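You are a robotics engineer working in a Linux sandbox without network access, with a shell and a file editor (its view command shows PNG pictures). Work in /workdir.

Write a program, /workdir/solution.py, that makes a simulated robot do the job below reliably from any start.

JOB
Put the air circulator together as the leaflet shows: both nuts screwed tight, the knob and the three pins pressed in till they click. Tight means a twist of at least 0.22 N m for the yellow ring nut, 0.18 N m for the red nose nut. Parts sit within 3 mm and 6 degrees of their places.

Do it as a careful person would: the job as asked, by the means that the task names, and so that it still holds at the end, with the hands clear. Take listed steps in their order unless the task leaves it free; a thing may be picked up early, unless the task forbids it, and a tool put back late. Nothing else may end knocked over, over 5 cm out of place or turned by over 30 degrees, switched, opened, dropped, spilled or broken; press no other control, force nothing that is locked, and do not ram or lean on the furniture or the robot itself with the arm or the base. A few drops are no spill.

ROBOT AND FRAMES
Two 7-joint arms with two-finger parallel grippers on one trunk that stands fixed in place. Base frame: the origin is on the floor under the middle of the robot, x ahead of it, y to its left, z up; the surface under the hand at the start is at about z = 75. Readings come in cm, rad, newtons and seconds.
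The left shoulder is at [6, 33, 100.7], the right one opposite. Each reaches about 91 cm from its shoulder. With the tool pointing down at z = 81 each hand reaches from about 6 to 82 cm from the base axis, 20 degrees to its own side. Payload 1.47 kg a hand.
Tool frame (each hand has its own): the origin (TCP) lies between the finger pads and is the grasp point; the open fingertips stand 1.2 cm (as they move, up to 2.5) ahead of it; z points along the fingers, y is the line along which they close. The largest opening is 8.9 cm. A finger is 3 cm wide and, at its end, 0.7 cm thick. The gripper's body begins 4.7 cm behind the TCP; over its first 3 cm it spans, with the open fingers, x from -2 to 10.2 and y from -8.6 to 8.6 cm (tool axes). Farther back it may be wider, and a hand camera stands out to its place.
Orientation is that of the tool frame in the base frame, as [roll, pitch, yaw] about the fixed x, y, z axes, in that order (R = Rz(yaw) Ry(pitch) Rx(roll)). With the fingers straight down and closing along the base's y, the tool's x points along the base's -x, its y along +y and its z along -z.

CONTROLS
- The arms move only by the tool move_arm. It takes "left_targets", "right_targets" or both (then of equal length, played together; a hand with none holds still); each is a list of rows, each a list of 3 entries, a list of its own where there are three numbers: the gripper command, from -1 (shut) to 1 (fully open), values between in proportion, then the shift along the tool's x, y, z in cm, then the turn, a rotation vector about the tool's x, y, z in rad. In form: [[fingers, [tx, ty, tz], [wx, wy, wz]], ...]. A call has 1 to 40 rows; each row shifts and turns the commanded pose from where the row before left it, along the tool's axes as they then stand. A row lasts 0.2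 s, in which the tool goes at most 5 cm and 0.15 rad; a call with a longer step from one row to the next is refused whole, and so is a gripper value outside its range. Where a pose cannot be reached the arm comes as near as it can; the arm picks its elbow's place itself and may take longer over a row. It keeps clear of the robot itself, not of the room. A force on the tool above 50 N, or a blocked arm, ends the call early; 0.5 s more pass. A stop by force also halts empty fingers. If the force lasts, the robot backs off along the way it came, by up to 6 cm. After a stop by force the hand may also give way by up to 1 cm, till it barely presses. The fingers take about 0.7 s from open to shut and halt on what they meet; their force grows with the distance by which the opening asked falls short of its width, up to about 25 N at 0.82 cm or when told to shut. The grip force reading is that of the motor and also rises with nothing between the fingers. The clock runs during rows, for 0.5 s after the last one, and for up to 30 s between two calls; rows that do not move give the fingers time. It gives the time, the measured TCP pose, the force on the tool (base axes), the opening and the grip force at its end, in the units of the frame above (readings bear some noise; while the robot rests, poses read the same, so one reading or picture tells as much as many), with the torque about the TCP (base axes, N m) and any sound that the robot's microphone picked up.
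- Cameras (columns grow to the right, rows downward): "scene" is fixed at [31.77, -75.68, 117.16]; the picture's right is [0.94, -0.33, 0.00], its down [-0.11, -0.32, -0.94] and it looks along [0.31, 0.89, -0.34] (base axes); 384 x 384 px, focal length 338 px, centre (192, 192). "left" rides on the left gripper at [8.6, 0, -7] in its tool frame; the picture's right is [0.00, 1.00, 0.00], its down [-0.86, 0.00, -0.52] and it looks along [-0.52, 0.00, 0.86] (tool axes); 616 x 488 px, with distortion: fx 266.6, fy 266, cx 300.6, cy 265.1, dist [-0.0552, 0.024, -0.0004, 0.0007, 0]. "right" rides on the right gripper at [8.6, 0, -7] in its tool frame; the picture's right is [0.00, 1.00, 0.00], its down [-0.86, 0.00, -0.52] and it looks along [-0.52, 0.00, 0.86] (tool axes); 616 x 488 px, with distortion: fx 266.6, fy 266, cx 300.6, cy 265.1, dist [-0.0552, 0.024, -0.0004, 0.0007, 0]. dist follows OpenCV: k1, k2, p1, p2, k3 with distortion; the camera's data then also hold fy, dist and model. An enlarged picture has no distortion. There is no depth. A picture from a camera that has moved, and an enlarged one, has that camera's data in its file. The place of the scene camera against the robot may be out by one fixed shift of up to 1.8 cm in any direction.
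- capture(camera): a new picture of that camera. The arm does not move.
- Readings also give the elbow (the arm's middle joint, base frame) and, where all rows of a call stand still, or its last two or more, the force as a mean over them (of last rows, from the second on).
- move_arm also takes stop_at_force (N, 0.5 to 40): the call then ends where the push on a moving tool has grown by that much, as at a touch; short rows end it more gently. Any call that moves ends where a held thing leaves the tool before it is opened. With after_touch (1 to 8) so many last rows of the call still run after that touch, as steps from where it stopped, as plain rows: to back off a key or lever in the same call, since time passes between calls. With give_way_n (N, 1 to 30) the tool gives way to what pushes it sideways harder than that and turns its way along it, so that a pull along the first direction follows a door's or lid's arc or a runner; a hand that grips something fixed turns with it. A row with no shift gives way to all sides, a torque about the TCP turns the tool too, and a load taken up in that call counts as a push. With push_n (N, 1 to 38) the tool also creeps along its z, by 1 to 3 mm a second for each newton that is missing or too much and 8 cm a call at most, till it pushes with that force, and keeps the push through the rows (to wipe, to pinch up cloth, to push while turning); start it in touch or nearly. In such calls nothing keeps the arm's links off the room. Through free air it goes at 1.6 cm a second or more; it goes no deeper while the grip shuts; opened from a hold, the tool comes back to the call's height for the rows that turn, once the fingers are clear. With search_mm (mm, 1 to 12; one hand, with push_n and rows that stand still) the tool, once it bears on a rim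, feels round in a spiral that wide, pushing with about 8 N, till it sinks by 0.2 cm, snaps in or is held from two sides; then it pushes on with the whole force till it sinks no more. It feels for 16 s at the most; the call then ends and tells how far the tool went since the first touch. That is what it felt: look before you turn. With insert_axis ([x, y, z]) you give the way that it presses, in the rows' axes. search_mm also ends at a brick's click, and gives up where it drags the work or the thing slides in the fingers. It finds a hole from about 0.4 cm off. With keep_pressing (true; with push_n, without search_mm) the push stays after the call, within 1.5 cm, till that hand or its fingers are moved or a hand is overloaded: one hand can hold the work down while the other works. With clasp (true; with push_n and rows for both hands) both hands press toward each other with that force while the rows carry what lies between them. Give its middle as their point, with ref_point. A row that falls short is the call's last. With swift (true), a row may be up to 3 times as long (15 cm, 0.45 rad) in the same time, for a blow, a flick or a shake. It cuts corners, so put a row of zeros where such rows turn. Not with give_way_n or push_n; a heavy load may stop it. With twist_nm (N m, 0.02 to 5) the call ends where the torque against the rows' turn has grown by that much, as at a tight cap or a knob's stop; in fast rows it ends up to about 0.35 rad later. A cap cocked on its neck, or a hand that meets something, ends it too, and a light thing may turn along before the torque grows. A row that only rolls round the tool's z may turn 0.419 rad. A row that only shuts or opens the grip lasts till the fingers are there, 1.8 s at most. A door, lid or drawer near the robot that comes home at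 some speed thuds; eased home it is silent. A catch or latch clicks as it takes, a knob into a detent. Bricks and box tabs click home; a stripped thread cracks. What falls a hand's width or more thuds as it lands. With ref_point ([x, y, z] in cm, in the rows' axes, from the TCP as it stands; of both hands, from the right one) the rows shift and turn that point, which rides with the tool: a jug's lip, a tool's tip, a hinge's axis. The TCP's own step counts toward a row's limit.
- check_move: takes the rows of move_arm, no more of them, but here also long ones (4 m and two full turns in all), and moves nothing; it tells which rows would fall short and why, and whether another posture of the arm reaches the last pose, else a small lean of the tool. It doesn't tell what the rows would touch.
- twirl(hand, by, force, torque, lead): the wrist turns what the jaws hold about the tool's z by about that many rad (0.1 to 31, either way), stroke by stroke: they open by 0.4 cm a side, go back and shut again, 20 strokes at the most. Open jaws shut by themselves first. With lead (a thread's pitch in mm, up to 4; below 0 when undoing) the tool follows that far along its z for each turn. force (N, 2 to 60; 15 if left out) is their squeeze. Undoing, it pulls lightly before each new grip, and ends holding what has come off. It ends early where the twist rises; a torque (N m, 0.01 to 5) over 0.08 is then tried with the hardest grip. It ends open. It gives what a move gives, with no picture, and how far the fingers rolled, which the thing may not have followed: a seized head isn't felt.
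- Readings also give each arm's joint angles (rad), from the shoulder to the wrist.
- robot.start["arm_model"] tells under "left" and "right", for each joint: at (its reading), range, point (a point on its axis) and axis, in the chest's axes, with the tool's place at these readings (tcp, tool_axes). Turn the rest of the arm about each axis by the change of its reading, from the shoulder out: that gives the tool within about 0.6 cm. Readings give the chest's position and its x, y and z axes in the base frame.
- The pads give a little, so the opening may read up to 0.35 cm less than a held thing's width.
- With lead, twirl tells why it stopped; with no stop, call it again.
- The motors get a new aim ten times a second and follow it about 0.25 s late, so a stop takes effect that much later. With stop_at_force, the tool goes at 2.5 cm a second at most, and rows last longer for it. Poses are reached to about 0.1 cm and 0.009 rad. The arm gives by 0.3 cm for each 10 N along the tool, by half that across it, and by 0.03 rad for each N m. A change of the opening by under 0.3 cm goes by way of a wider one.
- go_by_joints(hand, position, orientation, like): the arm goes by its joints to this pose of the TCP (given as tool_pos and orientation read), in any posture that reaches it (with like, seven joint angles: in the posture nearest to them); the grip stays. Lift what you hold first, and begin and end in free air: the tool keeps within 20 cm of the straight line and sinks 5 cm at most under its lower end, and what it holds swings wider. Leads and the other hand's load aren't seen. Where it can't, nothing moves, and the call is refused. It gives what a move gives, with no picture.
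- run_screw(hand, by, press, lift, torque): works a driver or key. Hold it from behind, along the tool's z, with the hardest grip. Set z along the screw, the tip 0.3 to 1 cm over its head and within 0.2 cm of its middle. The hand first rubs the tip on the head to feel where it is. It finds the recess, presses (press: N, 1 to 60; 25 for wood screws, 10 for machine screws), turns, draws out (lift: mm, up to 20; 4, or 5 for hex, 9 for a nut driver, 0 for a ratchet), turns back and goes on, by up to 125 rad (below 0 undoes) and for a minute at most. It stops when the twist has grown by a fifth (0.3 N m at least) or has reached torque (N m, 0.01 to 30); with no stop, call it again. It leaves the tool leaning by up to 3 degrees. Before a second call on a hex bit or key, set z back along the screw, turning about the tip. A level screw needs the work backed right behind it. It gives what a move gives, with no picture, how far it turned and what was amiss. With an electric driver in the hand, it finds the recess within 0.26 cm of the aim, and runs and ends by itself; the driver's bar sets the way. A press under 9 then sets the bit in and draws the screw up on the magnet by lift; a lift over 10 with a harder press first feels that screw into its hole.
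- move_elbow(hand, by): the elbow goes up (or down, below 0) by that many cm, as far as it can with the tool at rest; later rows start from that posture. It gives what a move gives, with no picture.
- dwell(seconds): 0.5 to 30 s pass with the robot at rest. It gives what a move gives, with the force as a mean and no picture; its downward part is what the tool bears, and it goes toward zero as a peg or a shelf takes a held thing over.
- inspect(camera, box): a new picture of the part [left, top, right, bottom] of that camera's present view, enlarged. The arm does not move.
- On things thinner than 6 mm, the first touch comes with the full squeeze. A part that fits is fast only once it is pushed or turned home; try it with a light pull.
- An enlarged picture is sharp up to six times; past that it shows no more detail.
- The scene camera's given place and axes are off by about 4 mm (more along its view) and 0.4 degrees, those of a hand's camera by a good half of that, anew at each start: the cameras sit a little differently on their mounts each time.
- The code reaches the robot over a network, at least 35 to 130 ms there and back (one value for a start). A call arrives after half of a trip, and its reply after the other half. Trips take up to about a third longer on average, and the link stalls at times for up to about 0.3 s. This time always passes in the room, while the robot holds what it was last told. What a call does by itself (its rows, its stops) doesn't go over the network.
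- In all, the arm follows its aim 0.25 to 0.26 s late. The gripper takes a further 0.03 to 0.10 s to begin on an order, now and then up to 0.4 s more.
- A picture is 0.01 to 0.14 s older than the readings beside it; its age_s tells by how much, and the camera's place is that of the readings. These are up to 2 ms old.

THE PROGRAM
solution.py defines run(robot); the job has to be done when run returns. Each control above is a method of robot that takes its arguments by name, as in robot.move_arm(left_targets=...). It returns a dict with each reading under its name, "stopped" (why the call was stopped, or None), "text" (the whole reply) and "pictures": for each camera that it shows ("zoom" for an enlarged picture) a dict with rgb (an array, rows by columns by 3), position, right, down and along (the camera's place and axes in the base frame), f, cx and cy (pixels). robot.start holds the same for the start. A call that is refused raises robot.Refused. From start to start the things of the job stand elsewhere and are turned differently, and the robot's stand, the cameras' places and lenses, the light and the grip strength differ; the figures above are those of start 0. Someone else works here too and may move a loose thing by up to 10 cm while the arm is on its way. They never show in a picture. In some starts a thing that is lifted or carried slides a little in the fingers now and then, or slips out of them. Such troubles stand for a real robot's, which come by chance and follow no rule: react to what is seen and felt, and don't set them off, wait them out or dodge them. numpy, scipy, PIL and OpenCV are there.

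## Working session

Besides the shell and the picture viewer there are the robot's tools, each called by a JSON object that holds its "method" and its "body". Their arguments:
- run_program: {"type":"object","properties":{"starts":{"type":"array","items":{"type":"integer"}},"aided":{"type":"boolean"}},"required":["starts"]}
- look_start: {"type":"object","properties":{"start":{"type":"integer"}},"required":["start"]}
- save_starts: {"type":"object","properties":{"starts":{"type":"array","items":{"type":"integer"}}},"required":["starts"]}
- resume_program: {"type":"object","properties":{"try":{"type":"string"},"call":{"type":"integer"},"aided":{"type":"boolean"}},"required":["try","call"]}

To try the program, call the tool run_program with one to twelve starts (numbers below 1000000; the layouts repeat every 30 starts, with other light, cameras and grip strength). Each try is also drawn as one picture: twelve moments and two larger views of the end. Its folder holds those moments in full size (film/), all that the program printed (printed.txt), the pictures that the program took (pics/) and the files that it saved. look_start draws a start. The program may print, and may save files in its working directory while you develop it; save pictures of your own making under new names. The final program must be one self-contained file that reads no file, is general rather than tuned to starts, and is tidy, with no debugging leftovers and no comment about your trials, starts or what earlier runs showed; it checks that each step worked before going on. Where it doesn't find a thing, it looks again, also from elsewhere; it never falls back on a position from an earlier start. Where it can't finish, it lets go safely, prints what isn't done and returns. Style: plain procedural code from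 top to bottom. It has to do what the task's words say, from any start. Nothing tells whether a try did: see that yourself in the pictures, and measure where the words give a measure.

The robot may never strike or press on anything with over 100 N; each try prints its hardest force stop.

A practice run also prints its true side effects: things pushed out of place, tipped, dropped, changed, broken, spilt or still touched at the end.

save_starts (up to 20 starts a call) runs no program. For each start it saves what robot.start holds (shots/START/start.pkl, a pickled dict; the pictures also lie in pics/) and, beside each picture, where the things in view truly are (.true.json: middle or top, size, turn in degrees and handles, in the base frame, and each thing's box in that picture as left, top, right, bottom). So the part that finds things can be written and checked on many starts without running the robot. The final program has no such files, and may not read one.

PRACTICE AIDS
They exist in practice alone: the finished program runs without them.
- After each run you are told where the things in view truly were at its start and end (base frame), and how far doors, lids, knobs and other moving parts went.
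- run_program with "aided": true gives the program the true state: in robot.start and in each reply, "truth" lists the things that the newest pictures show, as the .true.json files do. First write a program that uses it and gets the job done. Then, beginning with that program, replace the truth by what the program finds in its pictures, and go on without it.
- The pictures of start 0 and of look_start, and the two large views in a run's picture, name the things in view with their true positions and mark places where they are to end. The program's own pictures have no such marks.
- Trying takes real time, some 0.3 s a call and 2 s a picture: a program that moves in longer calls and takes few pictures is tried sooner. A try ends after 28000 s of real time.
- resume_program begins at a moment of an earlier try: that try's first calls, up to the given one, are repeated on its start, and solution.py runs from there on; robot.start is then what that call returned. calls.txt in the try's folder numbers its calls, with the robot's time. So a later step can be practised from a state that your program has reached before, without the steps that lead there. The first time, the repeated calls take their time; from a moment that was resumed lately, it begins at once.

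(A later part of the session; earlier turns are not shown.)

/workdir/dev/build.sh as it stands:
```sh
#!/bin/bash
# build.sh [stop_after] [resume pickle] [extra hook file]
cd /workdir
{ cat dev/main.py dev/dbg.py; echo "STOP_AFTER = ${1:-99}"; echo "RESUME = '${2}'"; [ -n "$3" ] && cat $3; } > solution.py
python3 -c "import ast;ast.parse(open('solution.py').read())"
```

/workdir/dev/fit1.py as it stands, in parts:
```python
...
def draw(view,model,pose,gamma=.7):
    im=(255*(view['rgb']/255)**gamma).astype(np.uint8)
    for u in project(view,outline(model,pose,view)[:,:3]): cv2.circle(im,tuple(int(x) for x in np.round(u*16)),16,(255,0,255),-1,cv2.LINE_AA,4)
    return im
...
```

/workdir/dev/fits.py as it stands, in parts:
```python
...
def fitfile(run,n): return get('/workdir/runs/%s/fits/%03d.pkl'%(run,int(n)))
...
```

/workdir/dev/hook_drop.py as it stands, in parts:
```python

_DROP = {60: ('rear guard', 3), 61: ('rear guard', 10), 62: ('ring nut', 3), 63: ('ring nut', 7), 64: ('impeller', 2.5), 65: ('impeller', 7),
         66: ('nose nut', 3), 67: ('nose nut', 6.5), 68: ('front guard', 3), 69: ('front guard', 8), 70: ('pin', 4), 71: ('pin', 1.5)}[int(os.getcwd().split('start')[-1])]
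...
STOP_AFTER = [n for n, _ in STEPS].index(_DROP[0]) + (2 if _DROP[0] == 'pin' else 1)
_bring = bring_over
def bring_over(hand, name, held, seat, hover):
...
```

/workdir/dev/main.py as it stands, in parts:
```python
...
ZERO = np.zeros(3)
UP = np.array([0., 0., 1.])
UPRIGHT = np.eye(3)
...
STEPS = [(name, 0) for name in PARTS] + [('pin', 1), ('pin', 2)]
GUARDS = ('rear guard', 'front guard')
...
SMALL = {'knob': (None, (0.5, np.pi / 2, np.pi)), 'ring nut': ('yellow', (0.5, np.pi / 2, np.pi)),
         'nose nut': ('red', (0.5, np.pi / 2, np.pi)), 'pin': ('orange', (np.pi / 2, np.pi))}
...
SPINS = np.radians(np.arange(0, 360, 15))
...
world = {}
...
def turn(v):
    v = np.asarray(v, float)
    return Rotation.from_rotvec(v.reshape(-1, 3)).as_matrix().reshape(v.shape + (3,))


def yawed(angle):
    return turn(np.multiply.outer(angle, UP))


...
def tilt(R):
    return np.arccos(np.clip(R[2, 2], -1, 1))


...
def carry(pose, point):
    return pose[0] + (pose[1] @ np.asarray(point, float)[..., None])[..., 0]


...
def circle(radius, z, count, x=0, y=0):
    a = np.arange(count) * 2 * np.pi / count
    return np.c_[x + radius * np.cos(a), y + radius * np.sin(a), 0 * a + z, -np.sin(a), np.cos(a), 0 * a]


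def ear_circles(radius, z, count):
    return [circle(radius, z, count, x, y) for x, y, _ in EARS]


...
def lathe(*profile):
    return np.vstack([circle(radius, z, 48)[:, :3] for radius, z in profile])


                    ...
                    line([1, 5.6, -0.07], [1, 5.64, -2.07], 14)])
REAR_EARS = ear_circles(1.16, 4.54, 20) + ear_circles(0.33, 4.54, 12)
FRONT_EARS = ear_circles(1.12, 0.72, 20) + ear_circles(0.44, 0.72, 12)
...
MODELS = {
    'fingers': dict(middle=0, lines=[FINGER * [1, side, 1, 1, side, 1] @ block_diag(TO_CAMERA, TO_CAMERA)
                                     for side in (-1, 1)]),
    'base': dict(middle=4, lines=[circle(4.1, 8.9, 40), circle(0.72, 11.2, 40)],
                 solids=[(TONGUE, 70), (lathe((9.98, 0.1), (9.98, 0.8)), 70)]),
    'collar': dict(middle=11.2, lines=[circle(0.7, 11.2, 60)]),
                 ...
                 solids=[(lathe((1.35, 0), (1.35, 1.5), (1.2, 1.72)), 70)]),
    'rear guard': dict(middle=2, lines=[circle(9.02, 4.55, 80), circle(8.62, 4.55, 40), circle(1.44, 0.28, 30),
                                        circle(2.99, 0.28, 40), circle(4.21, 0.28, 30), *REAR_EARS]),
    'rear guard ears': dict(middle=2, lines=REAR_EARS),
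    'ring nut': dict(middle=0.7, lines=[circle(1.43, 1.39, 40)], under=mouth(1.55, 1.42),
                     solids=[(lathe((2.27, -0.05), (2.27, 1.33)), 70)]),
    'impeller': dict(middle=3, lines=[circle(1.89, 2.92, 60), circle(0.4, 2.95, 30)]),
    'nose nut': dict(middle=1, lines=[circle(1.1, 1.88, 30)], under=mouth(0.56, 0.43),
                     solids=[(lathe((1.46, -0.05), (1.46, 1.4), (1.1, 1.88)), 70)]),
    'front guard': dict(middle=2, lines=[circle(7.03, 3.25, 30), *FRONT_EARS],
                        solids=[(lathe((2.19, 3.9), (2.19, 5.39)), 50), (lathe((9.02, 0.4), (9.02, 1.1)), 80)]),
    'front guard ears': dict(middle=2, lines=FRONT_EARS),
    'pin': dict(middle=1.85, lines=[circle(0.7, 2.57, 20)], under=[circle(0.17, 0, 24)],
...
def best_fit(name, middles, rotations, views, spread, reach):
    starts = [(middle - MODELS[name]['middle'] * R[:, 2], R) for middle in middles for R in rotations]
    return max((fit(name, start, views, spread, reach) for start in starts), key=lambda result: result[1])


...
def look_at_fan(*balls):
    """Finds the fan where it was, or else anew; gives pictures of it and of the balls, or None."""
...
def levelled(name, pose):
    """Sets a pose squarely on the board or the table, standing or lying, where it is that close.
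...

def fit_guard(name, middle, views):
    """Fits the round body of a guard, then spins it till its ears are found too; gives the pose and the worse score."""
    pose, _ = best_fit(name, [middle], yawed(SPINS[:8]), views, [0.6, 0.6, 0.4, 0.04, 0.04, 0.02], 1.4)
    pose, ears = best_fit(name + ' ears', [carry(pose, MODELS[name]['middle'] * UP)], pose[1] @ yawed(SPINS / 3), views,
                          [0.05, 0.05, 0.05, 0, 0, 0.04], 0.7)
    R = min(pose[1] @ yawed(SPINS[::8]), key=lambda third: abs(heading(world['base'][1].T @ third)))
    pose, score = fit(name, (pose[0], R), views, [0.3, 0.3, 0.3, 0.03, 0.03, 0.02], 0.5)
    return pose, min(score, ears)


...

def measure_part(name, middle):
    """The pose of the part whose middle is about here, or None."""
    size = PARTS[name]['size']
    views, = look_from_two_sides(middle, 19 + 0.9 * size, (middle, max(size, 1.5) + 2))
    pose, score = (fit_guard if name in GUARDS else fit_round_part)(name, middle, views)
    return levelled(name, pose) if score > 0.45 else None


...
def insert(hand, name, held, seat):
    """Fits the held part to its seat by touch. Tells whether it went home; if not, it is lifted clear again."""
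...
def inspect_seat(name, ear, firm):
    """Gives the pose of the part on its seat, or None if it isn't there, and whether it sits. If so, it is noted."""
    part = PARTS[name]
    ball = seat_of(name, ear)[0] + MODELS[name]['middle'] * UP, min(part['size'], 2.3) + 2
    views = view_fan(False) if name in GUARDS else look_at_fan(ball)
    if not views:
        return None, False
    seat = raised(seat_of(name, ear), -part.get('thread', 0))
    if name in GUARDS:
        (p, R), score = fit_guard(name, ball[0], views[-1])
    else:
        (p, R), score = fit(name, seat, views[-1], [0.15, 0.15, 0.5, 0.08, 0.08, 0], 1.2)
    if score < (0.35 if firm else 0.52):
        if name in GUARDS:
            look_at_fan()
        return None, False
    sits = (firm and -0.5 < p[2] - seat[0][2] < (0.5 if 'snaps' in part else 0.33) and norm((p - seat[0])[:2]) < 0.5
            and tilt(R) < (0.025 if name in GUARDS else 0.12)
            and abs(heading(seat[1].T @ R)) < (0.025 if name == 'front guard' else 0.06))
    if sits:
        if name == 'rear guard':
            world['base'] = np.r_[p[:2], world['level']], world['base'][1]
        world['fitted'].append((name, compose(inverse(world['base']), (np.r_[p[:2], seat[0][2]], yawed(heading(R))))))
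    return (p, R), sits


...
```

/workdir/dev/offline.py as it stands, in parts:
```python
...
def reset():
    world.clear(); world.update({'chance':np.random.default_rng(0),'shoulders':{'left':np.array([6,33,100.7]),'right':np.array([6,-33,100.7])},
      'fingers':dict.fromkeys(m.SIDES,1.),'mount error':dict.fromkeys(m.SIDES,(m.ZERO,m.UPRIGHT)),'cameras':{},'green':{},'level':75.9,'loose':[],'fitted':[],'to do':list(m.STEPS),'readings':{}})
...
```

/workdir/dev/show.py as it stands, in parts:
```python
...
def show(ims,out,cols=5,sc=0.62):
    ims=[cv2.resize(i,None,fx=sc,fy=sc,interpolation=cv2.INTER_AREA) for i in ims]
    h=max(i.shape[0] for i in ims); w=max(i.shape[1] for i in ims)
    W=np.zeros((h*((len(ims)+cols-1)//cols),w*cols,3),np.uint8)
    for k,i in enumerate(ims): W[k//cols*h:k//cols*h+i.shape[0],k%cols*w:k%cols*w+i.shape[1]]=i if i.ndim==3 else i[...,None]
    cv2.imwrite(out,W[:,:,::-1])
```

```bash
cd /workdir; cp dev/main.py dev/main_030.py; python3 - <<'EOF'
s=open('dev/main.py').read()
def rep(a,b):
    global s
    assert s.count(a)==1,(s.count(a),a)
    s=s.replace(a,b)
rep("""REAR_EARS = ear_circles(1.16""","""REAR_HUB = [circle(1.44, 0.28, 30), circle(2.99, 0.28, 40), circle(4.21, 0.28, 30)]
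FRONT_HUB = lathe((2.19, 3.9), (2.19, 5.39)), 50
IMPELLER_HUB = [circle(1.89, 2.92, 60), circle(0.4, 2.95, 30)]
REAR_EARS = ear_circles(1.16""")
rep("""    'rear guard': dict(middle=2, lines=[circle(9.02, 4.55, 80), circle(8.62, 4.55, 40), circle(1.44, 0.28, 30),
                                        circle(2.99, 0.28, 40), circle(4.21, 0.28, 30), *REAR_EARS]),
""","""    'rear guard': dict(middle=2, lines=[circle(9.02, 4.55, 80), circle(8.62, 4.55, 40), *REAR_HUB, *REAR_EARS]),
    'rear guard hub': dict(middle=0.28, lines=REAR_HUB),
""")
rep("""    'impeller': dict(middle=3, lines=[circle(1.89, 2.92, 60), circle(0.4, 2.95, 30)]),
""","""    'impeller': dict(middle=3, lines=IMPELLER_HUB),
    'impeller hub': dict(middle=3, lines=IMPELLER_HUB),
""")
rep("""                        solids=[(lathe((2.19, 3.9), (2.19, 5.39)), 50), (lathe((9.02, 0.4), (9.02, 1.1)), 80)]),
""","""                        solids=[FRONT_HUB, (lathe((9.02, 0.4), (9.02, 1.1)), 80)]),
    'front guard hub': dict(middle=4.6, lines=[circle(2.15, 5.42, 30)], solids=[FRONT_HUB]),
""")
rep('''def fit_guard(name, middle, views):
''','''def fit_guard(name, middle, views, R=UPRIGHT):
''')
rep("[middle], yawed(SPINS[:8]), views","[middle], R @ yawed(SPINS[:8]), views")
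rep('''def measure_part(name, middle):
''','''def find_aslant(name, middle, views):
    """The pose of a large part that may lie aslant and well aside of this place, found by its hub, or None."""
    if name in SMALL:
        return None
    hub = (MODELS[name + ' hub']['middle'] - MODELS[name]['middle']) * UP
    middles = middle + hub + np.mgrid[-6:7:2, -6:7:2, 0:4:2.5].reshape(3, -1).T
    pose, score = best_fit(name + ' hub', middles, [UPRIGHT], views, [0.7, 0.7, 0.8, 0.2, 0.2, 0], 1.4)
    if score > 0.55 and name in GUARDS:
        centre = carry(pose, hub + MODELS[name]['middle'] * UP)
        pose, _ = max((best_fit(name, [centre - R @ hub], [R], views, [0.3, 0.3, 0.3, 0.1, 0.1, 0.02], 1.4)
                       for R in pose[1] @ turn([ZERO, *yawed(SPINS[::4]) @ [0.15, 0, 0]])), key=lambda found: found[1])
        pose, score = fit_guard(name, carry(pose, MODELS[name]['middle'] * UP), views, pose[1])
        return levelled(name, pose) if score > 0.4 else None
    return levelled(name, pose) if score > 0.55 else None


def measure_part(name, middle):
''')
rep("""    return levelled(name, pose) if score > 0.45 else None
""","""    return levelled(name, pose) if score > 0.45 else find_aslant(name, middle, views)
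""")
rep("""        if name in GUARDS:
            look_at_fan()
        return None, False
""","""        aslant = find_aslant(name, ball[0], views[0])
        if name in GUARDS and not aslant:
            look_at_fan()
        return aslant, False
""")
open('dev/main.py','w').write(s)
EOF
cat > /tmp/t7.py <<'EOF'
import sys,re; sys.path.insert(0,'/workdir/dev')
from fits import *
from main import *
reset()
ims=[]
for s,n,name,mid in [(60,17,'rear guard',None),(61,15,'rear guard',None),(68,40,'front guard',None),(69,39,'front guard',None),(64,0,'impeller',(69.9,10.9,90.1)),(65,0,'impeller',(69.9,11.2,90.1)),(68,45,'front guard',None),(60,20,'rear guard',None)]:
    run='030_start%d'%s
    if not n: n=re.search(r'fit#(\d+) track_fan',open(f'/workdir/runs/{run}/log.txt').read().split('HOOK DROP')[1])[1]
    f=fitfile(run,n); mid=np.array(mid) if mid else f['start'][0]+MODELS[name]['middle']*UP
    world['base']=(np.zeros(3),UPRIGHT); world['level']=75.9
    t=time.time(); pose=find_aslant(name,mid,f['views'])
    print(s,name,mid,f['who'],f['result'][1],f['truth'][1:], pose and (pose[0],np.degrees(tilt(pose[1]))), time.time()-t)
    ims.append(cv2.resize(draw(f['views'][0],name,pose or (np.zeros(3),UPRIGHT)) if pose else f['views'][0]['rgb'],None,fx=.52,fy=.52,interpolation=cv2.INTER_AREA))
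show(ims,'/tmp/a.png',4,1)
EOF
python3 /tmp/t7.py; for s in 64 65; do dev/sm 030_start$s | head -20; done
```

```text
60 rear guard [64.24 25.26 77.9 ] fit_guard 0.2608086142711014 (array([64.28, 24.67, 74.  ]), 110.0, 16) (array([64.48, 24.14, 77.16]), np.float64(15.601324569277308)) 9.954102754592896
61 rear guard [66.75 22.89 77.9 ] fit_guard 0.13281673250586812 (array([67.82, 17.97, 72.4 ]), 12.0, 29) (array([67.72, 17.02, 78.48]), np.float64(29.07116496839508)) 9.23836612701416
68 front guard [69.76 11.1  91.1 ] fit_guard 0.3173653478428161 (array([70.5 ,  8.68, 88.2 ]), 1.0, 6) (array([70.81,  8.42, 89.46]), np.float64(6.058497099283768)) 8.621459722518921
69 front guard [61.8  15.72 91.1 ] fit_guard 0.43869277235109677 (array([59.91, -3.71, 75.9 ]), 6.0, 180) None 6.047113656997681
64 impeller [69.9 10.9 90.1] track_fan 0.5739418598834867 (array([69.9, 10.9, 84.9]), 0.0, 0) (array([68.39, 13.56, 87.83]), np.float64(17.28381921801237)) 5.695550441741943
65 impeller [69.9 11.2 90.1] track_fan 0.5583706069020874 (array([69.9, 11.2, 84.9]), 0.0, 0) (array([65.92, 17.25, 89.57]), np.float64(4.490020085241811)) 5.784577131271362
68 front guard [89.5  -5.94 77.9 ] fit_guard 0.03403432018595769 (array([70.5 ,  8.68, 88.2 ]), 1.0, 6) None 5.692060708999634
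60 rear guard [ 86.2  -12.15  77.9 ] fit_guard 0.09326890137246134 (array([64.28, 24.67, 74.  ]), 110.0, 16) None 6.120622873306274
 31 54.0 move_ r 13 [58.15 5.53 85.38] F [-0.1 -1.3 0.3] w 2.68 right SHORT: row 11 (row 11: joint 1 at its end (1 is at the shoulder); short by 2.1 cm and 0.035 rad)
 32 55.0 move_ r 4 [58.17 5.47 85.49] F [0.1 0.2 -0.2] w 2.68 right SHORT: row 2 (row 2: joint 1 at its end (1 is at the shoulder); short by 2.5 cm and 0.052 rad)
 98 192.6 fit#19 <genexpr> ring nut foot score 0.38 [58.13 50.78 77.23] tilt 179.0 yaw -0.0
 135 417.3 plan impeller L+15 grip [0.11 -0.19 4.5] roll 0.0>0.1 stretch 41>56
 144 431.2 < insert False
 144 431.2 > set_down left impeller [-1.34 -0. 4.29] [61.25 36. 75.9]
 146 434.9 < set_down None
 152 447.2 fit#28 inspect_seat impeller score 0.20 [69.98 10.91 87.23] tilt 2.1 yaw 0.5 | err [1.46 -2.39 2.43] 18
 152 447.2 < inspect_seat (None, False)
 182 493.8 fit#30 inspect_seat impeller score 0.21 [69.81 10.87 87.55] tilt 1.4 yaw 0.5 | err [1.35 -2.4 2.75] 18
 182 493.8 < inspect_seat (None, False)
 213 545.5 fit#32 inspect_seat impeller score 0.20 [69.81 10.96 87.22] tilt 1.2 yaw 0.5 | err [1.37 -2.36 2.42] 18
 213 545.5 < inspect_seat (None, False)
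 242 593.1 move_ l 35 [64.72 4.92 99.02] F [-0.3 0.3 0.8] w 8.87 left SHORT: row 32 (row 32: joint 1 at its end (1 is at the shoulder); short by 0.5 cm and 0.07 rad)
 243 594.1 move_ l 6 [64.67 5.06 99.01] F [0.1 0.3 0.] w 8.87 left SHORT: row 2 (row 2: joint 1 at its end (1 is at the shoulder); short by 0.4 cm and 0.052 rad)
 248 608.8 fit#34 inspect_seat impeller score 0.20 [69.94 10.78 87.27] tilt 2.7 yaw 0.5 | err [1.44 -2.46 2.47] 18
 248 608.8 < inspect_seat (None, False)
 276 658.6 move_ l 35 [64.51 5.17 99.04] F [0.1 -0.3 0.6] w 8.87 left SHORT: row 32 (row 32: joint 1 at its end (1 is at the shoulder); short by 0.5 cm and 0.07 rad)
 277 660.3 move_ l 5 [64.49 5.06 99.06] F [0.8 0. -0.3] w 8.87 left SHORT: row 2 (row 2: joint 1 at its end (1 is at the shoulder); short by 0.6 cm and 0.07 rad)
 282 675.2 fit#36 inspect_seat impeller score 0.20 [69.95 10.85 87.21] tilt 2.0 yaw 0.5 | err [1.45 -2.42 2.41] 18
 44 80.6 move_ l 5 push=24 sear=4 [59.86 10.92 80.41] F [-1. -1.8 -0.1] w 2.65 STOP5: SANK the left went: [-0.04, -0.11, -1.5] heard: snap
 98 191.6 fit#19 <genexpr> ring nut foot score 0.36 [57.72 47.5 77.17] tilt 179.9 yaw 0.0
 98 191.6 plan ring nut L+15 grip [-0.34 0.34 2.87] roll 0.3>-0.2 stretch 41>55
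 138 430.2 plan impeller L+15 grip [0.11 -0.19 4.5] roll 0.1>0.1 stretch 37>55
 147 445.7 < insert False
 147 445.7 > set_down left impeller [-1.4 -0. 4.4] [61.5 36.5 75.9]
 149 449.4 < set_down None
 155 461.6 fit#28 inspect_seat impeller score 0.19 [69.77 11.39 87.2] tilt 3.0 yaw -0.0 | err [3.78 -5.88 -1.7] 4
 155 461.6 < inspect_seat (None, False)
 184 510.4 fit#29 fit_round_part impeller score 0.01 [70.46 26.73 75.89] tilt 0.1 yaw 0.0 | err [4.41 9.5 -13.01] 4
 184 510.4 fit#30 fit_round_part impeller score 0.01 [71.03 27.77 76.18] tilt 23.4 yaw -120.0 | err [4.68 10.03 -12.72] 4
 190 524.6 fit#32 inspect_seat impeller score 0.18 [69.84 11.35 87.15] tilt 1.3 yaw -0.1 | err [3.8 -5.9 -1.75] 4
 190 524.6 < inspect_seat (None, False)
 219 570.1 fit#33 fit_round_part impeller score 0.01 [70.56 27.12 75.91] tilt 0.5 yaw 0.0 | err [4.5 9.88 -12.99] 4
 219 570.1 fit#34 fit_round_part impeller score 0.01 [70.56 27.12 75.91] tilt 0.5 yaw 0.0 | err [4.5 9.88 -12.99] 4
 223 582.1 move_ l 35 [64.57 5.43 99.65] F [-0.3 0.5 -0.9] w 8.87 left SHORT: row 32 (row 32: joint 1 at its end (1 is at the shoulder); short by 0.6 cm and 0.07 rad)
 224 583.2 move_ l 5 [64.51 5.36 99.67] F [0. -0.4 0.] w 8.87 left SHORT: row 2 (row 2: joint 1 at its end (1 is at the shoulder); short by 0.6 cm and 0.07 rad)
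 229 598.3 fit#36 inspect_seat impeller score 0.22 [69.89 11.36 87.3] tilt 1.8 yaw -0.1 | err [3.83 -5.92 -1.6] 4
 229 598.3 < inspect_seat (None, False)
 257 642.7 fit#37 fit_round_part impeller score 0.01 [70.48 26.73 75.94] tilt 0.2 yaw -0.0 | err [4.42 9.49 -12.96] 4
```

View /tmp/a.png

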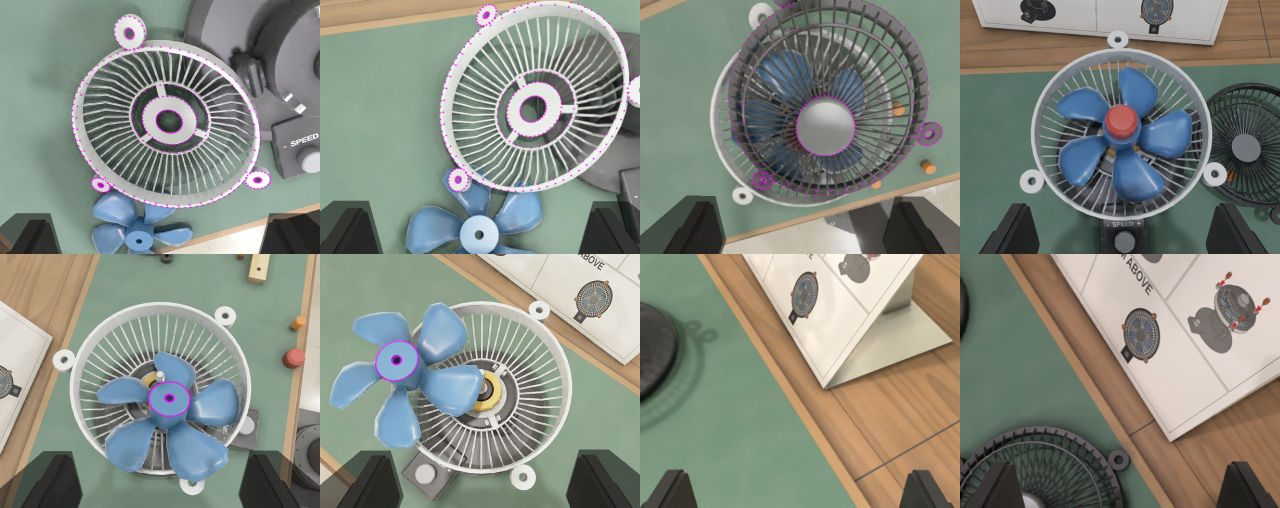

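```bash
cd /workdir; cat > /tmp/t8.py <<'EOF'
import sys,re; sys.path.insert(0,'/workdir/dev')
from fits import *
import main
from main import *
reset()
scores=[]
_b=main.best_fit
def bf(name,*a):
    r=_b(name,*a)
    if 'hub' in name: scores.append(r[1])
    return r
main.best_fit=bf
for s in sys.argv[1:]:
    run='029_start'+s; log=open(f'/workdir/runs/{run}/log.txt').read()
    for before,name in (('knob 0','rear guard'),('ring nut 0','impeller'),('nose nut 0','front guard')):
        seg=log.split('===== '+before)[1].split('=====')[0]
        n=re.findall(r'fit#(\d+) track_fan',seg)[-1]
        f=fitfile(run,n); p=f['result'][0][0]
        mid=np.r_[p[:2],75.9+{'rear guard':9,'impeller':11.2,'front guard':13.2}[name]+MODELS[name]['middle']]
        world['base']=(np.zeros(3),UPRIGHT); world['level']=75.9
        pose=find_aslant(name,mid,f['views'])
        print(s,name,'%.2f'%scores[-1],pose and (pose[0]-mid,np.degrees(tilt(pose[1]))),flush=True)
EOF
(python3 /tmp/t8.py 10 14 37 38 39 > /tmp/o1 &  python3 /tmp/t8.py 41 42 43 44 45 46 > /tmp/o2; wait); cat /tmp/o1 /tmp/o2 | sort -k2,2 -s
```

```text
10 front guard 0.37 None
14 front guard 0.38 None
37 front guard 0.35 None
38 front guard 0.35 None
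39 front guard 0.35 None
41 front guard 0.37 None
42 front guard 0.35 None
43 front guard 0.36 None
44 front guard 0.32 None
45 front guard 0.35 None
46 front guard 0.32 None
10 impeller 0.44 None
14 impeller 0.42 None
37 impeller 0.41 None
38 impeller 0.44 None
39 impeller 0.42 None
41 impeller 0.43 None
42 impeller 0.43 None
43 impeller 0.44 None
44 impeller 0.45 None
45 impeller 0.42 None
46 impeller 0.43 None
10 rear guard 0.26 None
14 rear guard 0.24 None
37 rear guard 0.25 None
38 rear guard 0.25 None
39 rear guard 0.29 None
41 rear guard 0.28 None
42 rear guard 0.25 None
43 rear guard 0.20 None
44 rear guard 0.24 None
45 rear guard 0.25 None
46 rear guard 0.21 None
```

```bash
cd /workdir; python3 - <<'EOF'
s=open('dev/hook_drop.py').read()
a=s.index('_DROP = {'); b=s.index('_bring = ')
s=s[:a]+'''_DROP = {60: ('rear guard', 3), 61: ('rear guard', 10), 64: ('impeller', 2.5), 65: ('impeller', 7),
         68: ('front guard', 3)}.get(int(os.getcwd().split('start')[-1]), (None, 0))
if _DROP[0]:
    ATTEMPTS = 6
    STOP_AFTER = [n for n, _ in STEPS].index(_DROP[0]) + 1
'''+s[b:]
open('dev/hook_drop2.py','w').write(s)
EOF
awk 'length>120{print FILENAME": "FNR}' dev/main.py; python3 -m pyflakes dev/main.py 2>&1 | head; dev/build.sh 99 '' dev/hook_drop2.py; tail -22 solution.py
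```

```text
python3.13: No module named pyflakes
    world.update(pickle.load(open(RESUME, 'rb'))); _D['calls'] = int(RESUME.split('_')[-1][:-4]); return True
STOP_AFTER = 99
RESUME = ''

_DROP = {60: ('rear guard', 3), 61: ('rear guard', 10), 64: ('impeller', 2.5), 65: ('impeller', 7),
         68: ('front guard', 3)}.get(int(os.getcwd().split('start')[-1]), (None, 0))
if _DROP[0]:
    ATTEMPTS = 6
    STOP_AFTER = [n for n, _ in STEPS].index(_DROP[0]) + 1
_bring = bring_over
def bring_over(hand, name, held, seat, hover):
    if name != _DROP[0] or _D.get('dropped') or hover != PARTS[name]['hover'] or (name == 'pin' and not fitted('pin')):
        return _bring(hand, name, held, seat, hover)
    _D['dropped'] = 1
    goal = compose(raised(seat, hover), inverse(held))
    poses = route(hand, goal, np.vstack([gripper(reading(hand, 'grip_width')), *load_of(name, held)]))
    keep = [q for q in poses if norm((carry(q, held[0]) - seat[0])[:2]) > _DROP[1] + 1]
    last = poses[len(keep)]; way = (carry(last, held[0]) - seat[0]) * [1, 1, 0]
    glide(hand, keep + [(last[0] - way + _DROP[1] * unit((carry(keep[-1], held[0]) - seat[0]) * [1, 1, 0]), last[1])])
    _log('HOOK DROP', name, carry(tool(hand), held[0]), seat[0])
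    work_fingers(hand, PARTS[name]['width'] + 1.8); call('dwell', seconds=1)
    return None
```

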